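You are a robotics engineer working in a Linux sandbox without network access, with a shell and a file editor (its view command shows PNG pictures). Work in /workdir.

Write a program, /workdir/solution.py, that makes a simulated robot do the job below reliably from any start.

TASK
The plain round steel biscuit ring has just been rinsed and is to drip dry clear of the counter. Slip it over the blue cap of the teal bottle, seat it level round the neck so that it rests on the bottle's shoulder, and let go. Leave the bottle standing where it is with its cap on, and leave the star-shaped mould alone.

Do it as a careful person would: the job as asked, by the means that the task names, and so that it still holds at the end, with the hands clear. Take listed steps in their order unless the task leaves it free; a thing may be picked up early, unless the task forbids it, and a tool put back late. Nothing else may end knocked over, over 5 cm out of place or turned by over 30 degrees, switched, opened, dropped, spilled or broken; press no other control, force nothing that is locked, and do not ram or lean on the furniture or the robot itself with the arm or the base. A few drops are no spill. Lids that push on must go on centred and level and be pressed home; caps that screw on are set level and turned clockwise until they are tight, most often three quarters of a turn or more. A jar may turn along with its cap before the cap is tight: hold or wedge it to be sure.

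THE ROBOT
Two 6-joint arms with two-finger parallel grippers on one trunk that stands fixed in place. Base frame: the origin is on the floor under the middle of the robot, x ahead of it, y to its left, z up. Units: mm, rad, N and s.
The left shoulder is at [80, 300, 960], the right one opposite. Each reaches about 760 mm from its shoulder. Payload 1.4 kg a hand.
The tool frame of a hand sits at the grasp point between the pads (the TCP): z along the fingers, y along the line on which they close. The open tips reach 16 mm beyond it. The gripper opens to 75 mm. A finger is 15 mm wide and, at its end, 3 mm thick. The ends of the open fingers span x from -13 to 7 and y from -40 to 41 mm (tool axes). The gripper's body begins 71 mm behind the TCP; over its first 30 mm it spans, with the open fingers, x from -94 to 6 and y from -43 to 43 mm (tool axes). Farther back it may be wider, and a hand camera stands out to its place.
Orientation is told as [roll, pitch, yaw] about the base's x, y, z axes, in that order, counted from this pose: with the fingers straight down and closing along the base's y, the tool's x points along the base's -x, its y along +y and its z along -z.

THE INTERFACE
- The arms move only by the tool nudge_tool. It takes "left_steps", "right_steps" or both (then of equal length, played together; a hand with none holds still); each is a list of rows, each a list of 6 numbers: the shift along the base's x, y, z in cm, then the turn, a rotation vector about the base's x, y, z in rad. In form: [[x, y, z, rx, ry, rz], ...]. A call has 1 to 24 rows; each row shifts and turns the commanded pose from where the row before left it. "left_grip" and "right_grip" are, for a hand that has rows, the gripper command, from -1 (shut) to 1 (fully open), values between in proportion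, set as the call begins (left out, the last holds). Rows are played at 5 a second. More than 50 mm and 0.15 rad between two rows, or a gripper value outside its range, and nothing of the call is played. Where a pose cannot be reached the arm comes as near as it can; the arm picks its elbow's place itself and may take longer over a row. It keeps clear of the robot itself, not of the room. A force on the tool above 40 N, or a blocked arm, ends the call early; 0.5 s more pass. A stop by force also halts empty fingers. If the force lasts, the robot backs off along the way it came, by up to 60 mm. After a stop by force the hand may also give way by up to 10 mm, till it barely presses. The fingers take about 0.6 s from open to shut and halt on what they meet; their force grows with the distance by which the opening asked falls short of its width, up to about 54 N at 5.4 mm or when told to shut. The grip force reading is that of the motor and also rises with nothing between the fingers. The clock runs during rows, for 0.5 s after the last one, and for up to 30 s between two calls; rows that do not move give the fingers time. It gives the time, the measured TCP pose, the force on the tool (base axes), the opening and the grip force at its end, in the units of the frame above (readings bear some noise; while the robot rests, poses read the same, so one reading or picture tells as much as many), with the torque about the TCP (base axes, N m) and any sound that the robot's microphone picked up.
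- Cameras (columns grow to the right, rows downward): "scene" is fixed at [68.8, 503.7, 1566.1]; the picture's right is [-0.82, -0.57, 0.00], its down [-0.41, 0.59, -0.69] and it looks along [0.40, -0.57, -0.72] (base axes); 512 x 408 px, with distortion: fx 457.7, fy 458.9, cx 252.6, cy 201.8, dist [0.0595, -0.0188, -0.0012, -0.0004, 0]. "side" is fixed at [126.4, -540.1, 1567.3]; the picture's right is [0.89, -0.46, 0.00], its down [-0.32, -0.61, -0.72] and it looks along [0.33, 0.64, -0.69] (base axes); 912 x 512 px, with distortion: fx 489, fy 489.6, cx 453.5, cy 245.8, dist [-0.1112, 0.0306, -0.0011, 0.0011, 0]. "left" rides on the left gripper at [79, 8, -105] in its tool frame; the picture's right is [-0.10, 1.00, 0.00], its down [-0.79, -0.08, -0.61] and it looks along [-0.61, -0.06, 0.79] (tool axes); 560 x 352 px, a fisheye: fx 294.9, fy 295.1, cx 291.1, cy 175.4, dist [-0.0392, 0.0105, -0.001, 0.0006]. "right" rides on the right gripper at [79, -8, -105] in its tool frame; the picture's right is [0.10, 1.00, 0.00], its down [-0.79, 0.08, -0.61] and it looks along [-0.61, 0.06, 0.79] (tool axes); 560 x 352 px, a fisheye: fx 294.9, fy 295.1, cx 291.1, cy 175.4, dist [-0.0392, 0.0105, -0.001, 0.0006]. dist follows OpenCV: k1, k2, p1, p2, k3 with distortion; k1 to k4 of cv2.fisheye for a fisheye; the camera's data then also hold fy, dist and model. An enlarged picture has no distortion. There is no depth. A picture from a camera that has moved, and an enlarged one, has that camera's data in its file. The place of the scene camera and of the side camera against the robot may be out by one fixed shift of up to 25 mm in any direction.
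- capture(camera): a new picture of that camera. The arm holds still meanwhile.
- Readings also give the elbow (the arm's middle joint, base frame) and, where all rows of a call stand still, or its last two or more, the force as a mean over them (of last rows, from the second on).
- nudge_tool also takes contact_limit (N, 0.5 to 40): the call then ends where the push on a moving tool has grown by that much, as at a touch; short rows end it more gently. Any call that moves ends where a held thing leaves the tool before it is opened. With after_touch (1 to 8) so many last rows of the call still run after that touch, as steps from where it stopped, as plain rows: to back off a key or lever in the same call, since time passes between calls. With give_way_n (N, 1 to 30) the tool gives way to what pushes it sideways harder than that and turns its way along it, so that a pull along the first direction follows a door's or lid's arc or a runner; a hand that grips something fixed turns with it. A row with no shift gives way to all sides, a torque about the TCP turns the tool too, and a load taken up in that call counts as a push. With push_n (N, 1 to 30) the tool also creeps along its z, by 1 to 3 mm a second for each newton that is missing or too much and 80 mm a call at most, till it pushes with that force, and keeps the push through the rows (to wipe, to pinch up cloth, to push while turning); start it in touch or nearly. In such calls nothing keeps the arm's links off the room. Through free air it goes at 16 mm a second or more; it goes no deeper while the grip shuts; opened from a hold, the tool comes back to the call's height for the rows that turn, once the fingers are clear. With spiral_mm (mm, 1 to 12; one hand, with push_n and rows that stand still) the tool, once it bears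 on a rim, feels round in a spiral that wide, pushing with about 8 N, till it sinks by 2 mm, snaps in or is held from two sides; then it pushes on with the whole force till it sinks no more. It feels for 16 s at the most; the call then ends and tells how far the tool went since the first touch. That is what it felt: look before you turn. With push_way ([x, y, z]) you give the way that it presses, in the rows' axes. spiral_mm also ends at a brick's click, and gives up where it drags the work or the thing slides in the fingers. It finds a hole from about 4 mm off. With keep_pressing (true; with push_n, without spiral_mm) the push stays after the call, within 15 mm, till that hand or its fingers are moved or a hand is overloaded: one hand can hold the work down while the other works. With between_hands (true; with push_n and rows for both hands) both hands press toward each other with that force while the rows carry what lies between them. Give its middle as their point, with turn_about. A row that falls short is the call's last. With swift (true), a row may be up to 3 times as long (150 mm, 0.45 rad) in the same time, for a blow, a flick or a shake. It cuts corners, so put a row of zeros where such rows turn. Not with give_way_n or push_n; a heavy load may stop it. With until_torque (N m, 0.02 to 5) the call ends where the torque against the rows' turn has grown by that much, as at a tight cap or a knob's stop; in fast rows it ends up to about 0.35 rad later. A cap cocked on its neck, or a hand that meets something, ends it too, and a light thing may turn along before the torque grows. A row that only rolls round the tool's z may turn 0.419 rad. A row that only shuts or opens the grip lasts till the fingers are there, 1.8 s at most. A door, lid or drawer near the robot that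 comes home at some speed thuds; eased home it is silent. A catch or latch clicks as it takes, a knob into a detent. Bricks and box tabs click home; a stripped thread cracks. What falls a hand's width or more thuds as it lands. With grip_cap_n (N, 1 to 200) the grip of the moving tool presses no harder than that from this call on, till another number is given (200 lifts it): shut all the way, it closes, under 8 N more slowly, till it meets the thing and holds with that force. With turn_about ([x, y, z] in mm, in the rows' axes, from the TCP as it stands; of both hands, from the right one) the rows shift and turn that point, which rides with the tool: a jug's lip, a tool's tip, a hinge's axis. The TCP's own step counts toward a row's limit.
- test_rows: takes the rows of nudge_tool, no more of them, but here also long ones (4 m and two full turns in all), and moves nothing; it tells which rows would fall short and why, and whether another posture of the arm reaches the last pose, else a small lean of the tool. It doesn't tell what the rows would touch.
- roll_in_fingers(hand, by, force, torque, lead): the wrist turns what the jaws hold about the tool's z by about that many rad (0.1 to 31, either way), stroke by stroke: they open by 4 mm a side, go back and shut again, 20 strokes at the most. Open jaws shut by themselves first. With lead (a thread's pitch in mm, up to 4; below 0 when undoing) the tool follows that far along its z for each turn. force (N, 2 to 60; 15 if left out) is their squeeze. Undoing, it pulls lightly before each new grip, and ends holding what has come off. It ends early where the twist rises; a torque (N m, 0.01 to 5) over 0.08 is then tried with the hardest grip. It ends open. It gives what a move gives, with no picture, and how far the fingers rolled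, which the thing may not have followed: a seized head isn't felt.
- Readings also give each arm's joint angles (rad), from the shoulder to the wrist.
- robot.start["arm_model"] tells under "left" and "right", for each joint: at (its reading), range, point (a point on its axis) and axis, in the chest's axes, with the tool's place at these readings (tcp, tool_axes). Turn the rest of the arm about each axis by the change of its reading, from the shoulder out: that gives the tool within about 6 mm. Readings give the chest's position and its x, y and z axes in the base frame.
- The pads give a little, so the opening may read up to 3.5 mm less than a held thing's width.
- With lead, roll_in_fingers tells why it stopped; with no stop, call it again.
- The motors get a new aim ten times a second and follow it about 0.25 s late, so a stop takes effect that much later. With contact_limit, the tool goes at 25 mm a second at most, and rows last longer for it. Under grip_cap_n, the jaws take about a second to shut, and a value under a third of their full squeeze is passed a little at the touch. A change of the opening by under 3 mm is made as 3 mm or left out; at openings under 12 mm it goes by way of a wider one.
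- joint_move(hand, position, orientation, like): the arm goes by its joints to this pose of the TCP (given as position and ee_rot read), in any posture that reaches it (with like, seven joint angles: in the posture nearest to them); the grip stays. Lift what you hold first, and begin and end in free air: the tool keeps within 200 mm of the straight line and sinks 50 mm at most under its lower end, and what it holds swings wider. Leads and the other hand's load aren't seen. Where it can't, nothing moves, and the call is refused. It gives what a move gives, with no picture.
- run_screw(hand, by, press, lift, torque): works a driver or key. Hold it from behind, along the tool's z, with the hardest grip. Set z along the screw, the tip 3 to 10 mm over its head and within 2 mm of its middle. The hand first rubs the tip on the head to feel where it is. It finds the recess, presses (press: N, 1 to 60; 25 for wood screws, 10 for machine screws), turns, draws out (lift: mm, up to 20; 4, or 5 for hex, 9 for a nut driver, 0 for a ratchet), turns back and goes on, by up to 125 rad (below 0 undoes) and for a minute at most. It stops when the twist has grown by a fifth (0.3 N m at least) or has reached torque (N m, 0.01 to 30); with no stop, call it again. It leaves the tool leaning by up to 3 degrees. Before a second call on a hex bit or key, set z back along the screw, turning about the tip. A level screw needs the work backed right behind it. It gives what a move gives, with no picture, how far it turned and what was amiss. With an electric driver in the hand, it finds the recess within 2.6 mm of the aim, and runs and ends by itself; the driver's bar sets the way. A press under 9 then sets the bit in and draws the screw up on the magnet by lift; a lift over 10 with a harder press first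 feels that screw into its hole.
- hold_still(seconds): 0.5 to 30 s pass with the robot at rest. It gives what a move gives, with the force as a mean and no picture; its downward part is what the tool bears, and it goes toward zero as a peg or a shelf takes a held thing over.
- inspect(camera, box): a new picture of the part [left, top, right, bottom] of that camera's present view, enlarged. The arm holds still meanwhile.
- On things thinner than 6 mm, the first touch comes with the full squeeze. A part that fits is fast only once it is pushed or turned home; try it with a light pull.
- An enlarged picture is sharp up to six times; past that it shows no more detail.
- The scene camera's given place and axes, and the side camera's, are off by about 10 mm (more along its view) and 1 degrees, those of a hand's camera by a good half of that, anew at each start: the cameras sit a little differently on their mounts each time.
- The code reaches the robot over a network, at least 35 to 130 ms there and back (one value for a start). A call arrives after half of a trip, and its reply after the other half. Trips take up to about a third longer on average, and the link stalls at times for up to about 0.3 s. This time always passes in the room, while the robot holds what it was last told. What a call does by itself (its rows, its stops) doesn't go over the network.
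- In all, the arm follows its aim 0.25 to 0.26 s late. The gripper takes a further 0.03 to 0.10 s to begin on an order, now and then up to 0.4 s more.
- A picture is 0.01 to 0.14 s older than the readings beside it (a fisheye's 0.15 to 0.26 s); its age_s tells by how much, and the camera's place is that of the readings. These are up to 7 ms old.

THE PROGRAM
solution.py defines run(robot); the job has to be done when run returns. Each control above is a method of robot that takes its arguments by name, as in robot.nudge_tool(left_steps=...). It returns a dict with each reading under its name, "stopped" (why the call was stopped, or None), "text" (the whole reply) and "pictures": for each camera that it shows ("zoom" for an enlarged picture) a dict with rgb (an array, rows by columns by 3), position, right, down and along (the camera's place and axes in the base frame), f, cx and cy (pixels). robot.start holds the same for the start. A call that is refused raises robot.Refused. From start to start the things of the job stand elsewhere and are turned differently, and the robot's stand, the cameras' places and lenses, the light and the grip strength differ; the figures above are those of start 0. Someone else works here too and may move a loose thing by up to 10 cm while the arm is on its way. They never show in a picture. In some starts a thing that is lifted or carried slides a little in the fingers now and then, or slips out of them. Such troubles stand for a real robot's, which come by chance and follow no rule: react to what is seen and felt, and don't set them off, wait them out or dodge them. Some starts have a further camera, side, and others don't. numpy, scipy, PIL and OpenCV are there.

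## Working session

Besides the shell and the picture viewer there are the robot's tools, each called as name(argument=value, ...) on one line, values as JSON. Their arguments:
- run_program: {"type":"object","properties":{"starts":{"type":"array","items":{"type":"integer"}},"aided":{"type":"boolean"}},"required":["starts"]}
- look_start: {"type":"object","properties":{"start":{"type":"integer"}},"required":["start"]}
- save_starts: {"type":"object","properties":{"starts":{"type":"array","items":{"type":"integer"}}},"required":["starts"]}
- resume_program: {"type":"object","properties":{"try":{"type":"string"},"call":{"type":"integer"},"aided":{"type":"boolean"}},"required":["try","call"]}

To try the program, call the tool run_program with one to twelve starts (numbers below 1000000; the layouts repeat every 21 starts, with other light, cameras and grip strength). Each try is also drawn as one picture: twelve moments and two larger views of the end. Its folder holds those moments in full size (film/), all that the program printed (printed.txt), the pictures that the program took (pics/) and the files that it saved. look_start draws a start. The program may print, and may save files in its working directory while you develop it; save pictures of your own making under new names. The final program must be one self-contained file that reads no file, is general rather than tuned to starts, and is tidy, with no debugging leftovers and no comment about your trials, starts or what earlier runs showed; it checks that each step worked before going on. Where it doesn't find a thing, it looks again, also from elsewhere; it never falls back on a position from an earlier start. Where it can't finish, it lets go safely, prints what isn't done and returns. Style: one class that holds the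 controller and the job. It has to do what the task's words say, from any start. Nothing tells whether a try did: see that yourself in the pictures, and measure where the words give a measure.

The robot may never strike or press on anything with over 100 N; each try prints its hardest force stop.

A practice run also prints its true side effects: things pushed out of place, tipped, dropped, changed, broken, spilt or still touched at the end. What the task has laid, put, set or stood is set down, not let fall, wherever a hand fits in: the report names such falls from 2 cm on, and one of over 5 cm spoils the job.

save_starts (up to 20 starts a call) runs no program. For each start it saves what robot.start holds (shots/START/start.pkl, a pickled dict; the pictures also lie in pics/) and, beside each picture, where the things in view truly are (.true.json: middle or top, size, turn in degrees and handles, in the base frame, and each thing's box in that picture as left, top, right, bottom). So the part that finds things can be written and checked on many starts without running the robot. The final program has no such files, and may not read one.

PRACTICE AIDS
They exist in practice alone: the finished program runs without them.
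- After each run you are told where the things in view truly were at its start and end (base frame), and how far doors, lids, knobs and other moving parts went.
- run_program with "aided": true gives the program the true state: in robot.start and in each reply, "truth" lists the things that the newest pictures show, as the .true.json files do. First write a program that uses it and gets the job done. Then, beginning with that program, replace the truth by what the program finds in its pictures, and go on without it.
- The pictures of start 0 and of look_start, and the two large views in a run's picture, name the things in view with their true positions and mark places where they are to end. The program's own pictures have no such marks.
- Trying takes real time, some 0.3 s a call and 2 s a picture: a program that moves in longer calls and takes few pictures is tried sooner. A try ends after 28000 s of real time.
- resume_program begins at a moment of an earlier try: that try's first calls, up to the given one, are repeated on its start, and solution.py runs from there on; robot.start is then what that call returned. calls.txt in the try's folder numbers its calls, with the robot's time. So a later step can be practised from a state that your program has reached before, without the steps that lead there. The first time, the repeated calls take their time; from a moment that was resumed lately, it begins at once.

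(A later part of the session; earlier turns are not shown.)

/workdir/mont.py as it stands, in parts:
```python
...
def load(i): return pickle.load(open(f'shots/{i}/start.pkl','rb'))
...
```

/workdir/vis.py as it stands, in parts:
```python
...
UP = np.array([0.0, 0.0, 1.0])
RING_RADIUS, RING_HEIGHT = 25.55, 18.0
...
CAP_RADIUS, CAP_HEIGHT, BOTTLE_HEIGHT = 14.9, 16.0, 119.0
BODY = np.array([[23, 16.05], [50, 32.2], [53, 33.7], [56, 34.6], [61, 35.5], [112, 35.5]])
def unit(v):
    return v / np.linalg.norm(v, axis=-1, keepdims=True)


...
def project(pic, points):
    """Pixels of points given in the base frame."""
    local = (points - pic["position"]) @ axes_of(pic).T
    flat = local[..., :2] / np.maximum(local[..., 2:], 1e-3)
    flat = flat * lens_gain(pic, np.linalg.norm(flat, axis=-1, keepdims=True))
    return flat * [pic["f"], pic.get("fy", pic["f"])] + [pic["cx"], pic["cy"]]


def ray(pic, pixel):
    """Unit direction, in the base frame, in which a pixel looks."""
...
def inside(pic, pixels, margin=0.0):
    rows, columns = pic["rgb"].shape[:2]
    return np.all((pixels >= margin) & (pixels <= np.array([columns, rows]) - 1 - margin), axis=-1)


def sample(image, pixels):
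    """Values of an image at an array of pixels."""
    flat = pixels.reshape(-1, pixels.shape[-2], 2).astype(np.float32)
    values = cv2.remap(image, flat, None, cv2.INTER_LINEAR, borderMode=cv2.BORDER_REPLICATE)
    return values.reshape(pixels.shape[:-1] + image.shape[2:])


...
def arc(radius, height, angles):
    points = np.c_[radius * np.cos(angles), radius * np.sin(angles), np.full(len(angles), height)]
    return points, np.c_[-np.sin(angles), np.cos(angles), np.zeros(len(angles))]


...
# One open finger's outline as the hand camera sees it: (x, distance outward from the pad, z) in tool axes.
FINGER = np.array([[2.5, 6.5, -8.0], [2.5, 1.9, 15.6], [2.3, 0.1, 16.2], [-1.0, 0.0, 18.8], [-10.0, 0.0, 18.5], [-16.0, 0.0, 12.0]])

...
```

View /workdir/pics/z.png

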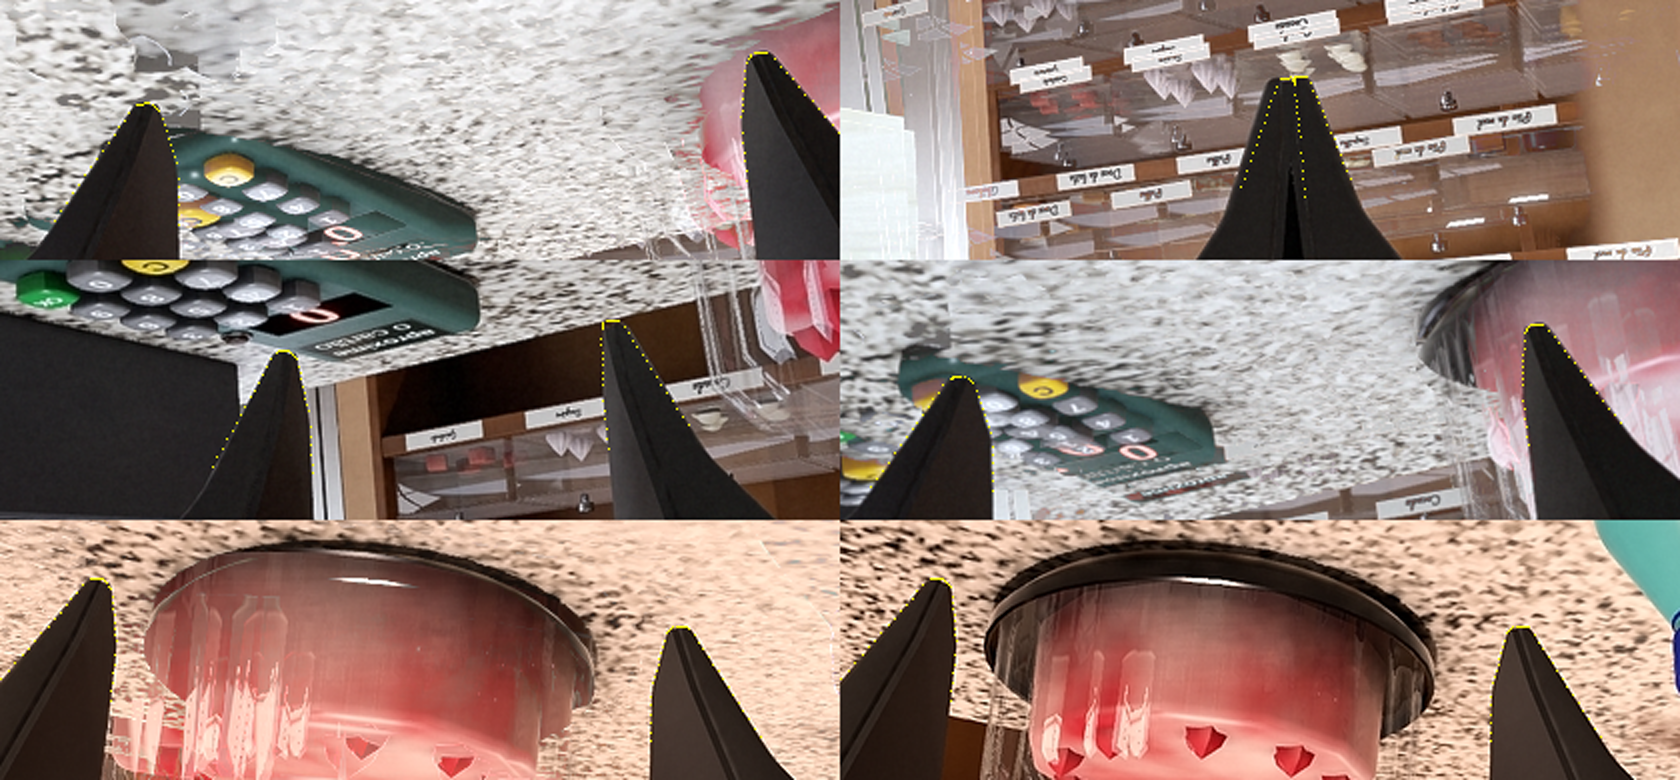

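```bash
cd /workdir; python3 - <<'E'
s=open('vis.py').read()
s=s.replace("[[2.5, 6.5, -8.0], [2.5, 1.9, 15.6], [2.3, 0.1, 16.2], [-1.0, 0.0, 18.8], [-10.0, 0.0, 18.5], [-16.0, 0.0, 12.0]]","[[2.5, 7.0, -8.0], [2.5, 2.4, 15.6], [2.3, 0.6, 16.2], [-1.0, 0.4, 18.8], [-10.0, 0.4, 18.5], [-16.0, 0.4, 12.0]]")
s+='''

def around(pic, centres, pattern):
    """Pixels of a pattern (toward the camera, across, up) laid round each of the centres."""
    toward = unit((pic["position"] - centres) * [1, 1, 0])
    frames = np.stack([toward, np.cross(UP, toward), np.broadcast_to(UP, toward.shape)], 1)
    return project(pic, centres[:, None] + pattern @ frames)


def bottle_guesses(pic):
    """(likeness, top of the cap) for each blue patch, by how well a teal bottle fits under it; best first."""
    red, green, blue = np.moveaxis(cv2.GaussianBlur(pic["rgb"], (0, 0), 0.8).astype(np.float32) + 6, -1, 0)
    is_blue = (blue > 1.5 * green) & (blue > 1.7 * red)
    is_teal = (green > 1.25 * red) & (blue > 1.1 * red) & (blue < 1.5 * green)
    masks = np.dstack([is_blue, is_teal]).astype(np.float32)
    body = np.array([[0, t * np.interp(d, *BODY.T), -d] for d in range(42, 112, 8) for t in (-0.8, -0.4, 0, 0.4, 0.8)])
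    beside = np.array([[0, t * BODY[-1, 1], -d] for d in range(30, 112, 8) for t in (-1.3, 1.3)])
    cap = np.array([[0, t * CAP_RADIUS, -d] for d in (3, 7, 11) for t in (-0.7, 0, 0.7)])
    beside_cap = np.array([[0, t * CAP_RADIUS, -d] for d in (3, 7, 11) for t in (-1.4, 1.4)])
    _, _, stats, middles = cv2.connectedComponentsWithStats(is_blue.astype(np.uint8))
    guesses = []
    for area, middle in zip(stats[1:, 4], middles[1:]):
        if area >= 12:
            size = pic["f"] * 29 / np.sqrt(area)
            tops = pic["position"] + np.outer(size * np.geomspace(0.6, 1.4, 30), ray(pic, middle)) + UP * CAP_HEIGHT / 2
            share = [sample(masks, around(pic, tops, part)).mean(1) for part in (body, beside, cap, beside_cap)]
            likeness = np.maximum(share[0] - share[1], 0)[:, 1] * np.maximum(share[2] - share[3], 0)[:, 0]
            best = likeness >= 0.95 * likeness.max()
            guesses.append((float(likeness.max()), tops[best].mean(0)))
    return sorted((guess for guess in guesses if guess[0] > 0.15), key=lambda guess: -guess[0])


def ring_guesses(pic, middle, span, count=5):
    """(likeness, centre) of the places within span mm of middle, at its height, that look most like a smooth grey
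    wall standing on the speckled counter; best first."""
    steps = [np.arange(-s, s + 1, 2.5) for s in span]
    centres = middle + np.stack(np.meshgrid(*steps, [0.0]), -1).reshape(-1, 3)
    centres = centres[inside(pic, project(pic, centres), 6)]
    fan, flank = np.linspace(-0.95, 0.95, 6), np.pi / 2 + np.linspace(-0.3, 0.3, 3)
    columns = np.vstack([arc(RING_RADIUS, 0, fan)[0], arc(RING_RADIUS, 0, fan + np.pi)[0],
                         arc(RING_RADIUS + 2, -17, fan)[0], arc(RING_RADIUS + 2, 17, fan + np.pi)[0]]
                        + [arc(RING_RADIUS + gap, 0, side * flank)[0] for side in (-1, 1) for gap in (6, 11)])
    pattern = (columns[:, None] + np.outer([-4.5, 0, 4.5], UP)).reshape(-1, 3)
    image = np.log(cv2.GaussianBlur(pic["rgb"].astype(np.float32), (0, 0), 0.6) + 10)
    likeness = np.zeros(len(centres))
    for first in range(0, len(centres), 4000):
        values = sample(image, around(pic, centres[first:first + 4000], pattern)).reshape(-1, 6, 6, 3, 3)
        grey, colour = values.mean(-1), values.mean((2, 3))
        rough = np.abs(np.diff(grey, axis=-1)).mean((2, 3)) + 0.015
        contrast = colour[:, :2].mean(1) - colour[:, 2:].mean(1)
        likeness[first:first + 4000] = (np.log(rough[:, 2:]).mean(1) - np.log(rough[:, :2].mean(1))
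                                        - 3 * np.maximum(np.ptp(contrast, axis=1) - 0.1, 0)
                                        - np.log(rough[:, 2:]).std(1))
    guesses = []
    while len(guesses) < count and likeness.size and likeness.max() > 0:
        best = likeness.argmax()
        guesses.append((float(likeness[best]), centres[best]))
        likeness[np.linalg.norm(centres - centres[best], axis=1) < 25] = 0
    return guesses
'''
open('vis.py','w').write(s)
E
cat > t3.py <<'E'
import pickle,json,glob,time
from t1 import *
for i in range(40):
    s=pickle.load(open(f'shots/{i}/start.pkl','rb')); th={}
    for f in glob.glob(f'shots/{i}/pics/*.true.json'):
        for t in json.load(open(f))['things']: th[t['name']]=np.array(t['centre'])
    out=f'{i}'
    for cam in('scene','side'):
        pic=s['pictures'][cam]; t=time.time()
        g=bottle_guesses(pic)
        if not g: out+=' | nobottle'; continue
        top=g[0][1]; e=top-th['lid']-8*UP
        r=ring_guesses(pic,np.array([600,0,top[2]-110]),(220,450))
        px=project(pic,th['round biscuit mould']); sc=pic['f']/np.linalg.norm(pic['position']-top)
        d=[np.linalg.norm(project(pic,c)-px)/sc for _,c in r]
        rank=[k for k,x in enumerate(d) if x<35]
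        out+=f' | B {g[0][0]:.2f}/{g[1][0] if len(g)>1 else 0:.2f} {e.round().astype(int)} R {rank} {" ".join("%.2f"%x[0] for x in r[:3])}'
    print(out)
print(time.time()-t)
E
python3 t3.py | sed 's/  */ /g; s/\[ /[/g'
```

```text
0 | B 1.00/0.00 [32 -31 -50] R [] 1.15 0.90 0.90 | B 1.00/0.00 [0 60 -45] R [] 1.21 1.10 1.08
1 | B 1.00/0.00 [26 57 -45] R [] 1.52 1.14 1.12 | B 1.00/0.00 [63 -23 -77] R [] 1.19 0.79 0.74
2 | B 1.00/0.00 [133 -92 -162] R [] 1.16 0.90 0.86 | B 1.00/0.00 [38 69 -60] R [] 1.76 1.15 1.12
3 | B 1.00/0.00 [1 -33 -69] R [] 1.10 0.87 0.87 | B 1.00/0.00 [43 58 -91] R [] 1.49 1.31 1.14
4 | B 1.00/0.00 [-30 13 -22] R [] 1.09 0.77 0.72 | B 1.00/0.00 [53 -48 -69] R [] 1.08 0.91 0.86
5 | B 1.00/0.00 [54 103 -113] R [] 1.21 1.16 1.15 | B 0.94/0.00 [-43 25 -44] R [] 1.49 1.09 0.86
6 | B 1.00/0.00 [57 -50 -80] R [] 1.17 1.14 0.98 | B 1.00/0.00 [17 49 -55] R [] 1.12 0.96 0.96
7 | B 1.00/0.00 [-24 61 -38] R [] 1.05 0.82 0.81 | B 0.98/0.00 [4 15 -28] R [] 1.15 1.11 1.10
8 | B 1.00/0.00 [45 -29 -60] R [] 1.20 0.99 0.92 | B 1.00/0.00 [37 57 -52] R [] 1.31 1.19 1.08
9 | B 1.00/0.00 [41 58 -86] R [] 1.08 0.96 0.95 | B 1.00/0.00 [30 -31 -73] R [] 0.88 0.88 0.83
10 | B 1.00/0.00 [20 -39 -59] R [] 1.19 1.05 1.04 | B 1.00/0.00 [34 72 -90] R [] 1.44 1.20 1.13
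11 | B 1.00/0.00 [3 22 -18] R [] 0.99 0.78 0.67 | B 0.46/0.00 [49 -55 -70] R [3] 1.36 1.11 1.04
12 | B 1.00/0.00 [65 75 -58] R [] 1.18 0.95 0.90 | B 1.00/0.00 [78 -60 -125] R [] 1.36 0.96 0.78
13 | B 1.00/0.00 [57 39 -67] R [] 1.04 1.03 0.98 | B 1.00/0.00 [-14 28 -70] R [] 0.89 0.88 0.88
14 | B 1.00/0.00 [60 -86 -123] R [] 1.46 1.13 1.09 | B 1.00/0.21 [79 51 -68] R [] 1.19 1.04 1.03
15 | B 1.00/0.00 [64 119 -128] R [] 1.22 1.21 1.04 | B 1.00/0.00 [74 -59 -76] R [] 1.55 1.35 1.35
16 | B 1.00/0.00 [17 23 -46] R [] 1.01 0.98 0.92 | B 1.00/0.00 [38 -53 -62] R [] 1.21 1.11 1.10
17 | B 1.00/0.00 [39 -49 -50] R [] 1.55 1.05 0.99 | B 1.00/0.00 [83 68 -110] R [] 1.24 1.12 1.05
18 | B 1.00/0.00 [-39 59 -17] R [] 1.04 0.85 0.83 | B 1.00/0.00 [69 -95 -91] R [] 0.94 0.87 0.86
19 | B 1.00/0.00 [32 -31 -78] R [] 0.94 0.93 0.93 | B 1.00/0.00 [13 48 -79] R [] 1.07 0.95 0.91
20 | B 1.00/0.00 [0 49 -33] R [] 1.08 0.93 0.87 | B 1.00/0.00 [37 -41 -73] R [] 1.38 1.15 1.04
21 | B 1.00/0.00 [41 35 -40] R [] 1.43 1.08 1.04 | B 1.00/0.00 [47 -32 -65] R [] 1.43 1.38 1.05
22 | B 1.00/0.00 [21 98 -86] R [] 1.70 1.40 1.10 | B 1.00/0.00 [97 -51 -139] R [] 0.92 0.89 0.78
23 | B 1.00/0.00 [63 68 -94] R [] 1.15 1.13 1.11 | B 1.00/0.00 [41 -41 -62] R [] 1.64 1.24 1.08
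24 | B 1.00/0.00 [18 45 -60] R [] 1.16 1.01 0.99 | B 1.00/0.00 [52 -46 -102] R [] 1.34 1.09 0.99
25 | B 1.00/0.00 [-18 61 -85] R [] 0.84 0.79 0.73 | B 1.00/0.00 [109 -72 -126] R [] 1.09 0.87 0.79
26 | B 1.00/0.00 [-27 63 -56] R [] 0.93 0.86 0.84 | B 1.00/0.00 [31 108 -76] R [] 1.18 1.08 1.08
27 | B 1.00/0.00 [10 33 -20] R [] 1.49 1.27 1.26 | B 1.00/0.00 [36 -80 -85] R [] 1.14 1.11 1.02
28 | B 1.00/0.00 [-25 -3 -43] R [] 1.09 0.98 0.93 | B 1.00/0.00 [0 49 -33] R [] 1.34 1.13 0.83
29 | B 1.00/0.00 [64 -133 -165] R [] 1.31 1.02 0.87 | B 1.00/0.00 [9 -37 -73] R [] 0.89 0.88 0.83
30 | B 1.00/0.00 [21 -11 -53] R [2] 1.01 0.82 0.81 | B 1.00/0.00 [38 47 -52] R [] 1.12 1.05 1.04
31 | B 1.00/0.00 [24 -54 -122] R [] 0.80 0.79 0.78 | B 1.00/0.00 [27 48 -64] R [] 1.54 1.25 1.14
32 | B 1.00/0.00 [-18 29 -40] R [4] 1.29 1.08 0.86 | B 1.00/0.00 [-23 -37 -62] R [] 1.40 1.39 1.12
33 | B 1.00/0.00 [11 95 -47] R [] 1.01 0.87 0.86 | B 1.00/0.00 [-25 -39 -59] R [] 1.18 0.92 0.88
34 | B 0.98/0.00 [13 5 -25] R [4] 1.49 0.98 0.87 | B 1.00/0.00 [31 53 -64] R [] 1.54 1.51 1.34
35 | B 1.00/0.00 [89 -33 -84] R [] 0.96 0.94 0.84 | B 1.00/0.00 [42 74 -54] R [] 1.42 1.22 1.16
36 | B 1.00/0.00 [64 65 -110] R [] 1.26 1.23 1.13 | B 1.00/0.00 [1 30 -62] R [] 1.08 0.98 0.92
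37 | B 1.00/0.00 [25 81 -50] R [] 1.27 1.15 1.10 | B 1.00/0.00 [91 -65 -101] R [] 2.08 1.78 1.62
38 | B 1.00/0.00 [38 53 -45] R [] 2.02 1.40 1.19 | B 1.00/0.00 [29 -71 -96] R [] 1.40 1.24 1.23
39 | B 1.00/0.00 [29 12 0] R [] 1.40 1.37 1.30 | B 1.00/0.00 [-28 46 -59] R [] 1.27 1.19 1.11
0.610858678817749
```

```bash
cd /workdir && ls && cat vis.py && cat solution.py
```

```text
cal.py
kin.py
mont.py
pics
prof.py
runs
shots
solution.py
start0
summ.py
t1.py
t2.py
t3.py
vis.py
xlib.py
import cv2
import numpy as np
from scipy.spatial.transform import Rotation

UP = np.array([0.0, 0.0, 1.0])
RING_RADIUS, RING_HEIGHT = 25.55, 18.0
# The bottle's outline as (depth under the cap's top, radius).
CAP_RADIUS, CAP_HEIGHT, BOTTLE_HEIGHT = 14.9, 16.0, 119.0
BODY = np.array([[23, 16.05], [50, 32.2], [53, 33.7], [56, 34.6], [61, 35.5], [112, 35.5]])


def unit(v):
    return v / np.linalg.norm(v, axis=-1, keepdims=True)


def turn(vector):
    return cv2.Rodrigues(np.asarray(vector, float))[0]


def turn_of(matrix):
    return Rotation.from_matrix(matrix).as_rotvec()


def axes_of(pic):
    return np.array([pic["right"], pic["down"], pic["along"]])


def lens_gain(pic, r):
    """By how much the lens scales a pinhole radius r."""
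    k = pic.get("dist")
    if k is None:
        return np.ones_like(r)
    if pic["model"] == "fisheye":
        t = np.arctan(r)
        return t * np.polyval([k[3], k[2], k[1], k[0], 1], t * t) / np.maximum(r, 1e-9)
    return np.polyval([k[4], k[1], k[0], 1], np.minimum(r * r, 2.0))


def project(pic, points):
    """Pixels of points given in the base frame."""
    local = (points - pic["position"]) @ axes_of(pic).T
    flat = local[..., :2] / np.maximum(local[..., 2:], 1e-3)
    flat = flat * lens_gain(pic, np.linalg.norm(flat, axis=-1, keepdims=True))
    return flat * [pic["f"], pic.get("fy", pic["f"])] + [pic["cx"], pic["cy"]]


def ray(pic, pixel):
    """Unit direction, in the base frame, in which a pixel looks."""
    seen = (np.asarray(pixel, float) - [pic["cx"], pic["cy"]]) / [pic["f"], pic.get("fy", pic["f"])]
    flat = seen
    for _ in range(30):
        flat = seen / lens_gain(pic, np.linalg.norm(flat, keepdims=True))
    return unit(np.append(flat, 1.0) @ axes_of(pic))


def inside(pic, pixels, margin=0.0):
    rows, columns = pic["rgb"].shape[:2]
    return np.all((pixels >= margin) & (pixels <= np.array([columns, rows]) - 1 - margin), axis=-1)


def sample(image, pixels):
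    """Values of an image at an array of pixels."""
    flat = pixels.reshape(-1, pixels.shape[-2], 2).astype(np.float32)
    values = cv2.remap(image, flat, None, cv2.INTER_LINEAR, borderMode=cv2.BORDER_REPLICATE)
    return values.reshape(pixels.shape[:-1] + image.shape[2:])


def facing(pic, centre, axis):
    """Axes of a round thing (toward the camera, across, its own) and the camera's place in them."""
    sight = pic["position"] - centre
    toward = unit(sight - axis * (sight @ axis))
    return np.array([toward, np.cross(axis, toward), axis]), sight @ toward, sight @ axis


def arc(radius, height, angles):
    points = np.c_[radius * np.cos(angles), radius * np.sin(angles), np.full(len(angles), height)]
    return points, np.c_[-np.sin(angles), np.cos(angles), np.zeros(len(angles))]


def ring_outline(pic, centre, axis):
    """Points and tangents of the ring's edges that the camera sees; centre is the ring's middle."""
    frame, far, high = facing(pic, centre, axis)
    half, angles = RING_HEIGHT / 2, np.linspace(-np.pi, np.pi, 72, endpoint=False)
    parts = []
    for height in (half, -half):
        points, tangents = arc(RING_RADIUS, height, angles)
        sight = [far, 0, high] - points
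        share = -2 * np.sum(points[:, :2] * sight[:, :2], 1) / np.sum(sight[:, :2] ** 2, 1)
        seen = (share <= 0) | (np.abs(height + share * sight[:, 2]) > half + 0.5)
        parts.append((points[seen], tangents[seen]))
    side = np.arccos(min(1.0, RING_RADIUS / far))
    for height in np.linspace(-half + 1.5, half - 1.5, 9):
        parts.append((arc(RING_RADIUS, height, np.array([-side, side]))[0], np.tile(UP, (2, 1))))
    points, tangents = map(np.vstack, zip(*parts))
    return centre + points @ frame, tangents @ frame


def bottle_outline(pic, top, axis):
    """Points and tangents of the bottle's edges that the camera sees; top is the middle of the cap's top."""
    frame, far, high = facing(pic, top, axis)
    depths = np.r_[np.arange(2.0, CAP_HEIGHT - 1, 1.5), np.arange(BODY[0, 0] + 1, BODY[-1, 0], 2.0)]
    radii = np.where(depths < CAP_HEIGHT, CAP_RADIUS, np.interp(depths, *BODY.T))
    slopes = np.interp(depths + 0.5, *BODY.T) - np.interp(depths - 0.5, *BODY.T)
    cosines = (radii - slopes * (depths + high)) / far
    parts = []
    for depth, radius, slope, cosine in zip(depths, radii, slopes, cosines):
        if abs(cosine) < 0.9:
            points, _ = arc(radius, -depth, np.arccos(cosine) * np.array([-1, 1]))
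            parts.append((points, unit(np.c_[slope * points[:, :2] / radius, [-1, -1]])))
    half_circle = np.linspace(-1.25, 1.25, 17)
    parts.append(arc(CAP_RADIUS - 0.6, -0.2, half_circle + (np.pi if high > 0 else 0)))
    parts.append(arc(CAP_RADIUS - 0.2, -CAP_HEIGHT, half_circle))
    parts.append(arc(BODY[-1, 1] - 0.8, 1.5 - BOTTLE_HEIGHT, half_circle))
    points, tangents = map(np.vstack, zip(*parts))
    return top + points @ frame, tangents @ frame


def steel_image(pic):
    """The picture with its shadows lifted."""
    return cv2.GaussianBlur(np.log(pic["rgb"].astype(np.float32) + 40), (0, 0), 0.7) * 100


def colour_image(pic):
    """How much more green and blue than red each pixel holds."""
    rgb = cv2.GaussianBlur(pic["rgb"].astype(np.float32), (0, 0), 0.7)
    return np.maximum(rgb[..., 1:] - rgb[..., :1], 0)


def normals_at(pic, points, tangents):
    pixels = project(pic, points)
    along = project(pic, points + 0.2 * tangents) - pixels
    return pixels, unit(along[..., ::-1] * [1, -1] + 1e-9)


def edges_across(image, pixels, normals, reach):
    """Edge strength along each normal, and the offsets at which it was taken."""
    offsets = np.arange(-reach - 1, reach + 1.01, 0.5)
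    line = pixels[:, None] + offsets[:, None] * normals[:, None]
    aside = normals[:, None, ::-1] * [1, -1]
    profile = np.mean([sample(image, line + k * aside) for k in (-2, -1, 0, 1, 2)], 0)
    return np.linalg.norm(profile[:, 3:-1] - profile[:, 1:-3], axis=-1), offsets[2:-2]


def tilt_axes(axis):
    first = unit(np.cross(axis, UP if abs(axis[2]) < 0.7 else [0.0, 1.0, 0.0]))
    return np.array([first, np.cross(axis, first)])


def refine(pic, image, outline, centre, axis, prior, reaches=(6, 4, 3, 2, 2, 2)):
    """Pull an outline onto the nearest edges. prior: (centre, axis, spread in mm, spread in rad)."""
    about = tilt_axes(prior[1])
    stiffness = np.r_[np.ones(3) / prior[2], np.ones(2) / prior[3]] ** 2
    for reach in reaches:
        points, tangents = outline(pic, centre, axis)
        pixels, normals = normals_at(pic, points, tangents)
        seen = inside(pic, pixels, 4)
        if seen.sum() < 20:
            return centre, axis, 0.0
        points, pixels, normals = points[seen], pixels[seen], normals[seen]
        strength, offsets = edges_across(image, pixels, normals, reach)
        weighed = strength * np.exp(-0.5 * (offsets / reach) ** 2)
        share = (weighed / (weighed.max(1, keepdims=True) + 1e-9)) ** 6
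        found = share @ offsets / (share.sum(1) + 1e-9)
        weight = weighed.max(1) ** 2 / (weighed.max(1) ** 2 + 5.0 ** 2)
        motions = [np.broadcast_to(m, points.shape) for m in np.eye(3)] + [np.cross(a, points - centre) for a in about]
        slope = np.array([np.sum((project(pic, points + 1e-3 * m) - pixels) * normals, 1) * 1e3 for m in motions]).T
        off_prior = np.r_[centre - prior[0], about @ np.cross(prior[1], axis)]
        step = np.zeros(5)
        for _ in range(4):
            trust = weight / (1 + ((found - slope @ step) / (0.3 * reach)) ** 2)
            weighted = slope.T * trust / 4
            step = np.linalg.solve(weighted @ slope + np.diag(stiffness), weighted @ found - stiffness * off_prior)
        centre, axis = centre + step[:3], turn(step[3:] @ about) @ axis
    return centre, axis, float(np.mean(weight * (np.abs(found - slope @ step) < 1.0)))


def fit(pic, image, outline, centre, axis, spread, lean, guesses=3000):
    """Place, axis and share of the outline found, for a thing within about spread mm and lean rad of a guess."""
    draws = np.random.default_rng(0).normal(size=(guesses, 5))
    shifts, turns = draws[:, :3] * spread, draws[:, 3:] @ tilt_axes(axis) * lean
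    points, tangents = outline(pic, centre, axis)
    points, tangents = points[::2], tangents[::2]
    moved = points + shifts[:, None] + np.cross(turns[:, None], points - centre)
    pixels, normals = normals_at(pic, moved, tangents)
    soft = cv2.GaussianBlur(image, (0, 0), 1.5)
    step = np.linalg.norm(sample(soft, pixels + 2 * normals) - sample(soft, pixels - 2 * normals), axis=-1)
    score = np.mean(step / (step + 15) * inside(pic, pixels), 1)
    prior = (centre, axis, spread, lean)
    fits = [refine(pic, image, outline, centre + shifts[k], turn(turns[k]) @ axis, prior) for k in np.argsort(-score)[:12]]
    fits.append(refine(pic, image, outline, centre, axis, prior))
    return max(fits, key=lambda found: found[2])


# One open finger's outline as the hand camera sees it: (x, distance outward from the pad, z) in tool axes.
FINGER = np.array([[2.5, 7.0, -8.0], [2.5, 2.4, 15.6], [2.3, 0.6, 16.2], [-1.0, 0.4, 18.8], [-10.0, 0.4, 18.5], [-16.0, 0.4, 12.0]])


def finger_outline(rotation, width):
    """An outline function for both fingertips of a hand that is turned and opened so."""
    points, tangents = [], []
    for side in (-1, 1):
        corners = (FINGER + [0, width / 2, 0]) * [1, side, 1]
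        for start, end, count in zip(corners, corners[1:], (14, 8, 4, 8, 6)):
            points.extend(np.linspace(start, end, count + 2)[1:-1])
            tangents.extend([unit(end - start)] * count)
    points, tangents = np.array(points) @ rotation.T, np.array(tangents) @ rotation.T

    def outline(pic, tcp, axis):
        roll = turn(np.cross(rotation[:, 0], axis))
        return tcp + points @ roll.T, tangents @ roll.T
    return outline


def around(pic, centres, pattern):
    """Pixels of a pattern (toward the camera, across, up) laid round each of the centres."""
    toward = unit((pic["position"] - centres) * [1, 1, 0])
    frames = np.stack([toward, np.cross(UP, toward), np.broadcast_to(UP, toward.shape)], 1)
    return project(pic, centres[:, None] + pattern @ frames)


def bottle_guesses(pic):
    """(likeness, top of the cap) for each blue patch, by how well a teal bottle fits under it; best first."""
    red, green, blue = np.moveaxis(cv2.GaussianBlur(pic["rgb"], (0, 0), 0.8).astype(np.float32) + 6, -1, 0)
    is_blue = (blue > 1.5 * green) & (blue > 1.7 * red)
    is_teal = (green > 1.25 * red) & (blue > 1.1 * red) & (blue < 1.5 * green)
    masks = np.dstack([is_blue, is_teal]).astype(np.float32)
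    body = np.array([[0, t * np.interp(d, *BODY.T), -d] for d in range(42, 112, 8) for t in (-0.8, -0.4, 0, 0.4, 0.8)])
    beside = np.array([[0, t * BODY[-1, 1], -d] for d in range(30, 112, 8) for t in (-1.3, 1.3)])
    cap = np.array([[0, t * CAP_RADIUS, -d] for d in (3, 7, 11) for t in (-0.7, 0, 0.7)])
    beside_cap = np.array([[0, t * CAP_RADIUS, -d] for d in (3, 7, 11) for t in (-1.4, 1.4)])
    _, _, stats, middles = cv2.connectedComponentsWithStats(is_blue.astype(np.uint8))
    guesses = []
    for area, middle in zip(stats[1:, 4], middles[1:]):
        if area >= 12:
            size = pic["f"] * 29 / np.sqrt(area)
            tops = pic["position"] + np.outer(size * np.geomspace(0.6, 1.4, 30), ray(pic, middle)) + UP * CAP_HEIGHT / 2
            share = [sample(masks, around(pic, tops, part)).mean(1) for part in (body, beside, cap, beside_cap)]
            likeness = np.maximum(share[0] - share[1], 0)[:, 1] * np.maximum(share[2] - share[3], 0)[:, 0]
            best = likeness >= 0.95 * likeness.max()
            guesses.append((float(likeness.max()), tops[best].mean(0)))
    return sorted((guess for guess in guesses if guess[0] > 0.15), key=lambda guess: -guess[0])


def ring_guesses(pic, middle, span, count=5):
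    """(likeness, centre) of the places within span mm of middle, at its height, that look most like a smooth grey
    wall standing on the speckled counter; best first."""
    steps = [np.arange(-s, s + 1, 2.5) for s in span]
    centres = middle + np.stack(np.meshgrid(*steps, [0.0]), -1).reshape(-1, 3)
    centres = centres[inside(pic, project(pic, centres), 6)]
    fan, flank = np.linspace(-0.95, 0.95, 6), np.pi / 2 + np.linspace(-0.3, 0.3, 3)
    columns = np.vstack([arc(RING_RADIUS, 0, fan)[0], arc(RING_RADIUS, 0, fan + np.pi)[0],
                         arc(RING_RADIUS + 2, -17, fan)[0], arc(RING_RADIUS + 2, 17, fan + np.pi)[0]]
                        + [arc(RING_RADIUS + gap, 0, side * flank)[0] for side in (-1, 1) for gap in (6, 11)])
    pattern = (columns[:, None] + np.outer([-4.5, 0, 4.5], UP)).reshape(-1, 3)
    image = np.log(cv2.GaussianBlur(pic["rgb"].astype(np.float32), (0, 0), 0.6) + 10)
    likeness = np.zeros(len(centres))
    for first in range(0, len(centres), 4000):
        values = sample(image, around(pic, centres[first:first + 4000], pattern)).reshape(-1, 6, 6, 3, 3)
        grey, colour = values.mean(-1), values.mean((2, 3))
        rough = np.abs(np.diff(grey, axis=-1)).mean((2, 3)) + 0.015
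        contrast = colour[:, :2].mean(1) - colour[:, 2:].mean(1)
        likeness[first:first + 4000] = (np.log(rough[:, 2:]).mean(1) - np.log(rough[:, :2].mean(1))
                                        - 3 * np.maximum(np.ptp(contrast, axis=1) - 0.1, 0)
                                        - np.log(rough[:, 2:]).std(1))
    guesses = []
    while len(guesses) < count and likeness.size and likeness.max() > 0:
        best = likeness.argmax()
        guesses.append((float(likeness[best]), centres[best]))
        likeness[np.linalg.norm(centres - centres[best], axis=1) < 25] = 0
    return guesses
import numpy as np, cv2, pickle
from scipy.spatial.transform import Rotation
np.set_printoptions(suppress=True,precision=1,linewidth=170)
UP=np.array([0.,0,1]); DOWN=np.diag([-1.,1,-1])
LAG_UP=np.array([3,7,0,5,5,3,4])*1e-3; LAG_DOWN=np.array([3,13,0,5,5,3,4])*1e-3
def turn(v): return cv2.Rodrigues(np.asarray(v,float))[0]
def turn_of(R): return Rotation.from_matrix(R).as_rotvec()
def attitude(az,tilt): return turn([0,0,az])@turn([0,-np.radians(tilt),0])@DOWN
def project(p,X):
    c=(np.asarray(X,float)-p['position'])@np.array([p['right'],p['down'],p['along']]).T
    K=np.array([[p['f'],0,p['cx']],[0,p.get('fy',p['f']),p['cy']],[0,0,1]])
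    if p.get('model')=='fisheye': return cv2.fisheye.projectPoints(c[None,None],np.zeros(3),np.zeros(3),K,np.array(p['dist'],float))[0].ravel()
    return cv2.projectPoints(c[None],np.zeros(3),np.zeros(3),K,np.array(p['dist'],float))[0].ravel()
class Job:
    def __init__(s,robot):
        s.robot=robot; s.state=robot.start; s.log=[]; s.truth={}; s.note(robot.start); s.f=open('moves.txt','w')
    def note(s,r):
        for t in r.get('truth',[]):
            o=s.truth.get(t['name'])
            if o and 'biscuit' in t['name']+'' and 0: pass
            s.truth[t['name']]=t
    def T(s,n): return np.array(s.truth[{'ring':'round biscuit mould','cap':'lid'}[n]]['centre'])
    def use(s,hand):
        s.hand=hand; s.model={k:np.array(v,float) for k,v in s.robot.start['arm_model'][hand].items()}; s.aim=s.pose()
    def pose(s):
        return np.array(s.state[s.hand+'_position']),Rotation.from_euler('xyz',s.state[s.hand+'_ee_rot']).as_matrix()@DOWN
    def forward(s,q):
        m=s.model; R,t=np.eye(3),np.zeros(3); A=[];P=[]
        for a,p,d in zip(m['axis'],m['point'],q-m['at']):
            A.append(R@a);P.append(R@p+t); R=R@turn(a*d); t=P[-1]-R@p
        tcp=R@m['tcp']+t; A=np.array(A)
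        return tcp+s.robot.start['chest position'],R@m['tool_axes'].T,np.vstack([np.cross(A,tcp-np.array(P)).T,200*A.T])
    def inverse(s,p,R,q):
        for i in range(40):
            a,B,J=s.forward(q); e=np.r_[p-a,200*turn_of(R@B.T)]
            if np.linalg.norm(e)<.02: break
            d=np.linalg.solve(J.T@J+25*np.eye(7),J.T@e)
            q=np.clip(q+d/max(1,np.abs(d).max()/.3),*s.model['range'].T)
        return q,np.linalg.norm(e)
    def play(s,poses,**kw):
        rows=[]
        for p,R in poses:
            d,w=p-s.aim[0],turn_of(R@s.aim[1].T); s.aim=(p,R)
            rows.append([*map(float,d/10),*map(float,w)])
        s.state=s.robot.nudge_tool(**{s.hand+'_steps':rows},**kw); s.note(s.state)
        if s.state['stopped']: print('STOP',s.state['stopped']); s.aim=s.pose()
    def glide(s,p,R,step=30):
        p0,R0=s.pose(); q=np.array(s.state[s.hand+'_joint angles']); q,_=s.inverse(p0,R0,q)
        lag=s.inverse(*s.aim,q)[0]-q; q0=q
        w=turn_of(R@R0.T); n=int(min(20,max(1,np.ceil(np.linalg.norm(p-p0)/step),np.ceil(np.linalg.norm(w)/.09))))
        poses=[]
        for k in np.arange(1,n+1)/n:
            new,_=s.inverse(p0+k*(p-p0),turn(k*w)@R0,q); d=new-q; q=new
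            lag=np.where(d>4e-4,np.maximum(lag,LAG_UP),np.where(d<-4e-4,np.minimum(lag,-LAG_DOWN),lag))
            poses.append(s.forward(q+lag)[:2])
        s.play(poses+poses[-1:])
        a,B=s.pose(); qq=s.inverse(a,B,q)[0]
        print('  ',p,'err',a-p,np.degrees(turn_of(B@R.T)),'dq',np.delete(qq-q0,2)*1e3,'lag',np.delete(q+lag-qq,2)*1e3,'F',s.state[s.hand+'_contact_force'],'q3 %.2f'%q[3],file=s.f)
    def move(s,p,R,tol=None,step=30,tries=5):
        print('move',tol,file=s.f)
        s.glide(p,R,step)
        for k in range(tries if tol else 0):
            if np.linalg.norm(s.pose()[0]-p)<tol: break
            s.glide(p,R,step)
    def grip(s,g,n=3,**kw): s.play([s.aim]*n,**{s.hand+'_grip':g},**kw)
    def snap(s,tag,full=False):
        if full: r=s.robot.capture(camera=s.hand); p=r['pictures'][s.hand]
        else: r=s.robot.inspect(camera=s.hand,box=[165,0,405,220]); p=r['pictures']['zoom']
        s.note(r); t=s.truth['round biscuit mould']
        s.log.append(dict(tag=tag,pic=p,pose=s.pose(),hand=s.hand,ring=t,cap=s.truth['lid'],width=s.state[s.hand+'_width']))
        print(tag,s.state['clock'],'tcp',s.pose()[0],'ring',t['centre'],t['tilt'],'cap',s.T('cap'),s.truth['lid']['tilt'],'w',s.state[s.hand+'_width'])
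    def do(s):
        for cam in ('scene','side'):
            p=s.robot.start['pictures'][cam]; H,W=p['rgb'].shape[:2]
            for n,X,size in (('ring',s.T('ring'),60),('bottle',s.T('cap')-50*UP,85)):
                u,v=project(p,X); h=size*p['f']/((X-p['position'])@p['along'])
                r=s.robot.inspect(camera=cam,box=[int(max(0,u-h)),int(max(0,v-h)),int(min(W,u+h)),int(min(H,v+h))])
                s.log.append(dict(tag=cam+'_'+n,pic=r['pictures']['zoom'],ring=s.truth['round biscuit mould'],cap=s.truth['lid']))
        ring=s.T('ring'); s.use('right' if ring[1]<-60 else 'left'); base=s.model['point'][0]
        def heading(X):
            d=X-base; az=np.arctan2(d[1],d[0]); return az,np.array([np.cos(az),np.sin(az),0])
        tilt=47 if s.hand=='right' else 44
        p0=s.pose()[0]
        s.move(p0+100*UP,attitude(0,15)); s.move(p0+200*UP,attitude(0,33))
        az,u=heading(ring)
        s.move(ring-u*150+180*UP,attitude(az,30)); s.snap('far_full',True); s.snap('far')
        ring=s.T('ring'); az,u=heading(ring)
        s.move(ring-u*60+110*UP,attitude(az,38)); s.snap('mid')
        ring=s.T('ring'); az,u=heading(ring); R=attitude(az,tilt)
        s.move(ring-u*20+50*UP,R,2); s.snap('hover')
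        ring=s.T('ring'); az,u=heading(ring); R=attitude(az,tilt)
        s.move(ring-u*6+10*UP,R,1.5,step=8); s.snap('down')
        s.grip(-1,6,grip_cap_n=20); s.snap('grip')
        s.move(ring-u*6+40*UP,R,step=12)
        s.move(ring-u*45+150*UP,R); s.snap('lift')
        off=R.T@(s.T('ring')-s.pose()[0])
        cap=s.T('cap'); az,u=heading(cap); R=attitude(az,tilt); R2=attitude(az,tilt+(5 if s.hand=='right' else 0))
        s.move(cap-u*30+50*UP-R2@off,R2); s.snap('before')
        cap=s.T('cap'); az,u=heading(cap)
        s.move(cap+28*UP-R2@off,R2,2); s.snap('above')
        off=s.pose()[1].T@(s.T('ring')-s.pose()[0]); cap=s.T('cap')
        s.move(cap-3*UP-R@off,R,1.5,step=8); s.snap('around')
        off=s.pose()[1].T@(s.T('ring')-s.pose()[0]); cap=s.T('cap')
        s.move(cap-12*UP-R@off,R,1.2,step=4); s.snap('low')
        s.move(cap-21*UP-R@off,R,step=3); s.snap('seat')
        s.grip(1,4); s.snap('open')
        s.move(s.pose()[0]+50*UP-15*u,R2,step=12); s.snap('after')
        s.move(s.pose()[0]+40*UP-100*u,R)
def run(robot):
    j=Job(robot)
    try: j.do()
    finally: pickle.dump(j.log,open('log.pkl','wb')); j.f.close(); print('.\n'*500)
```

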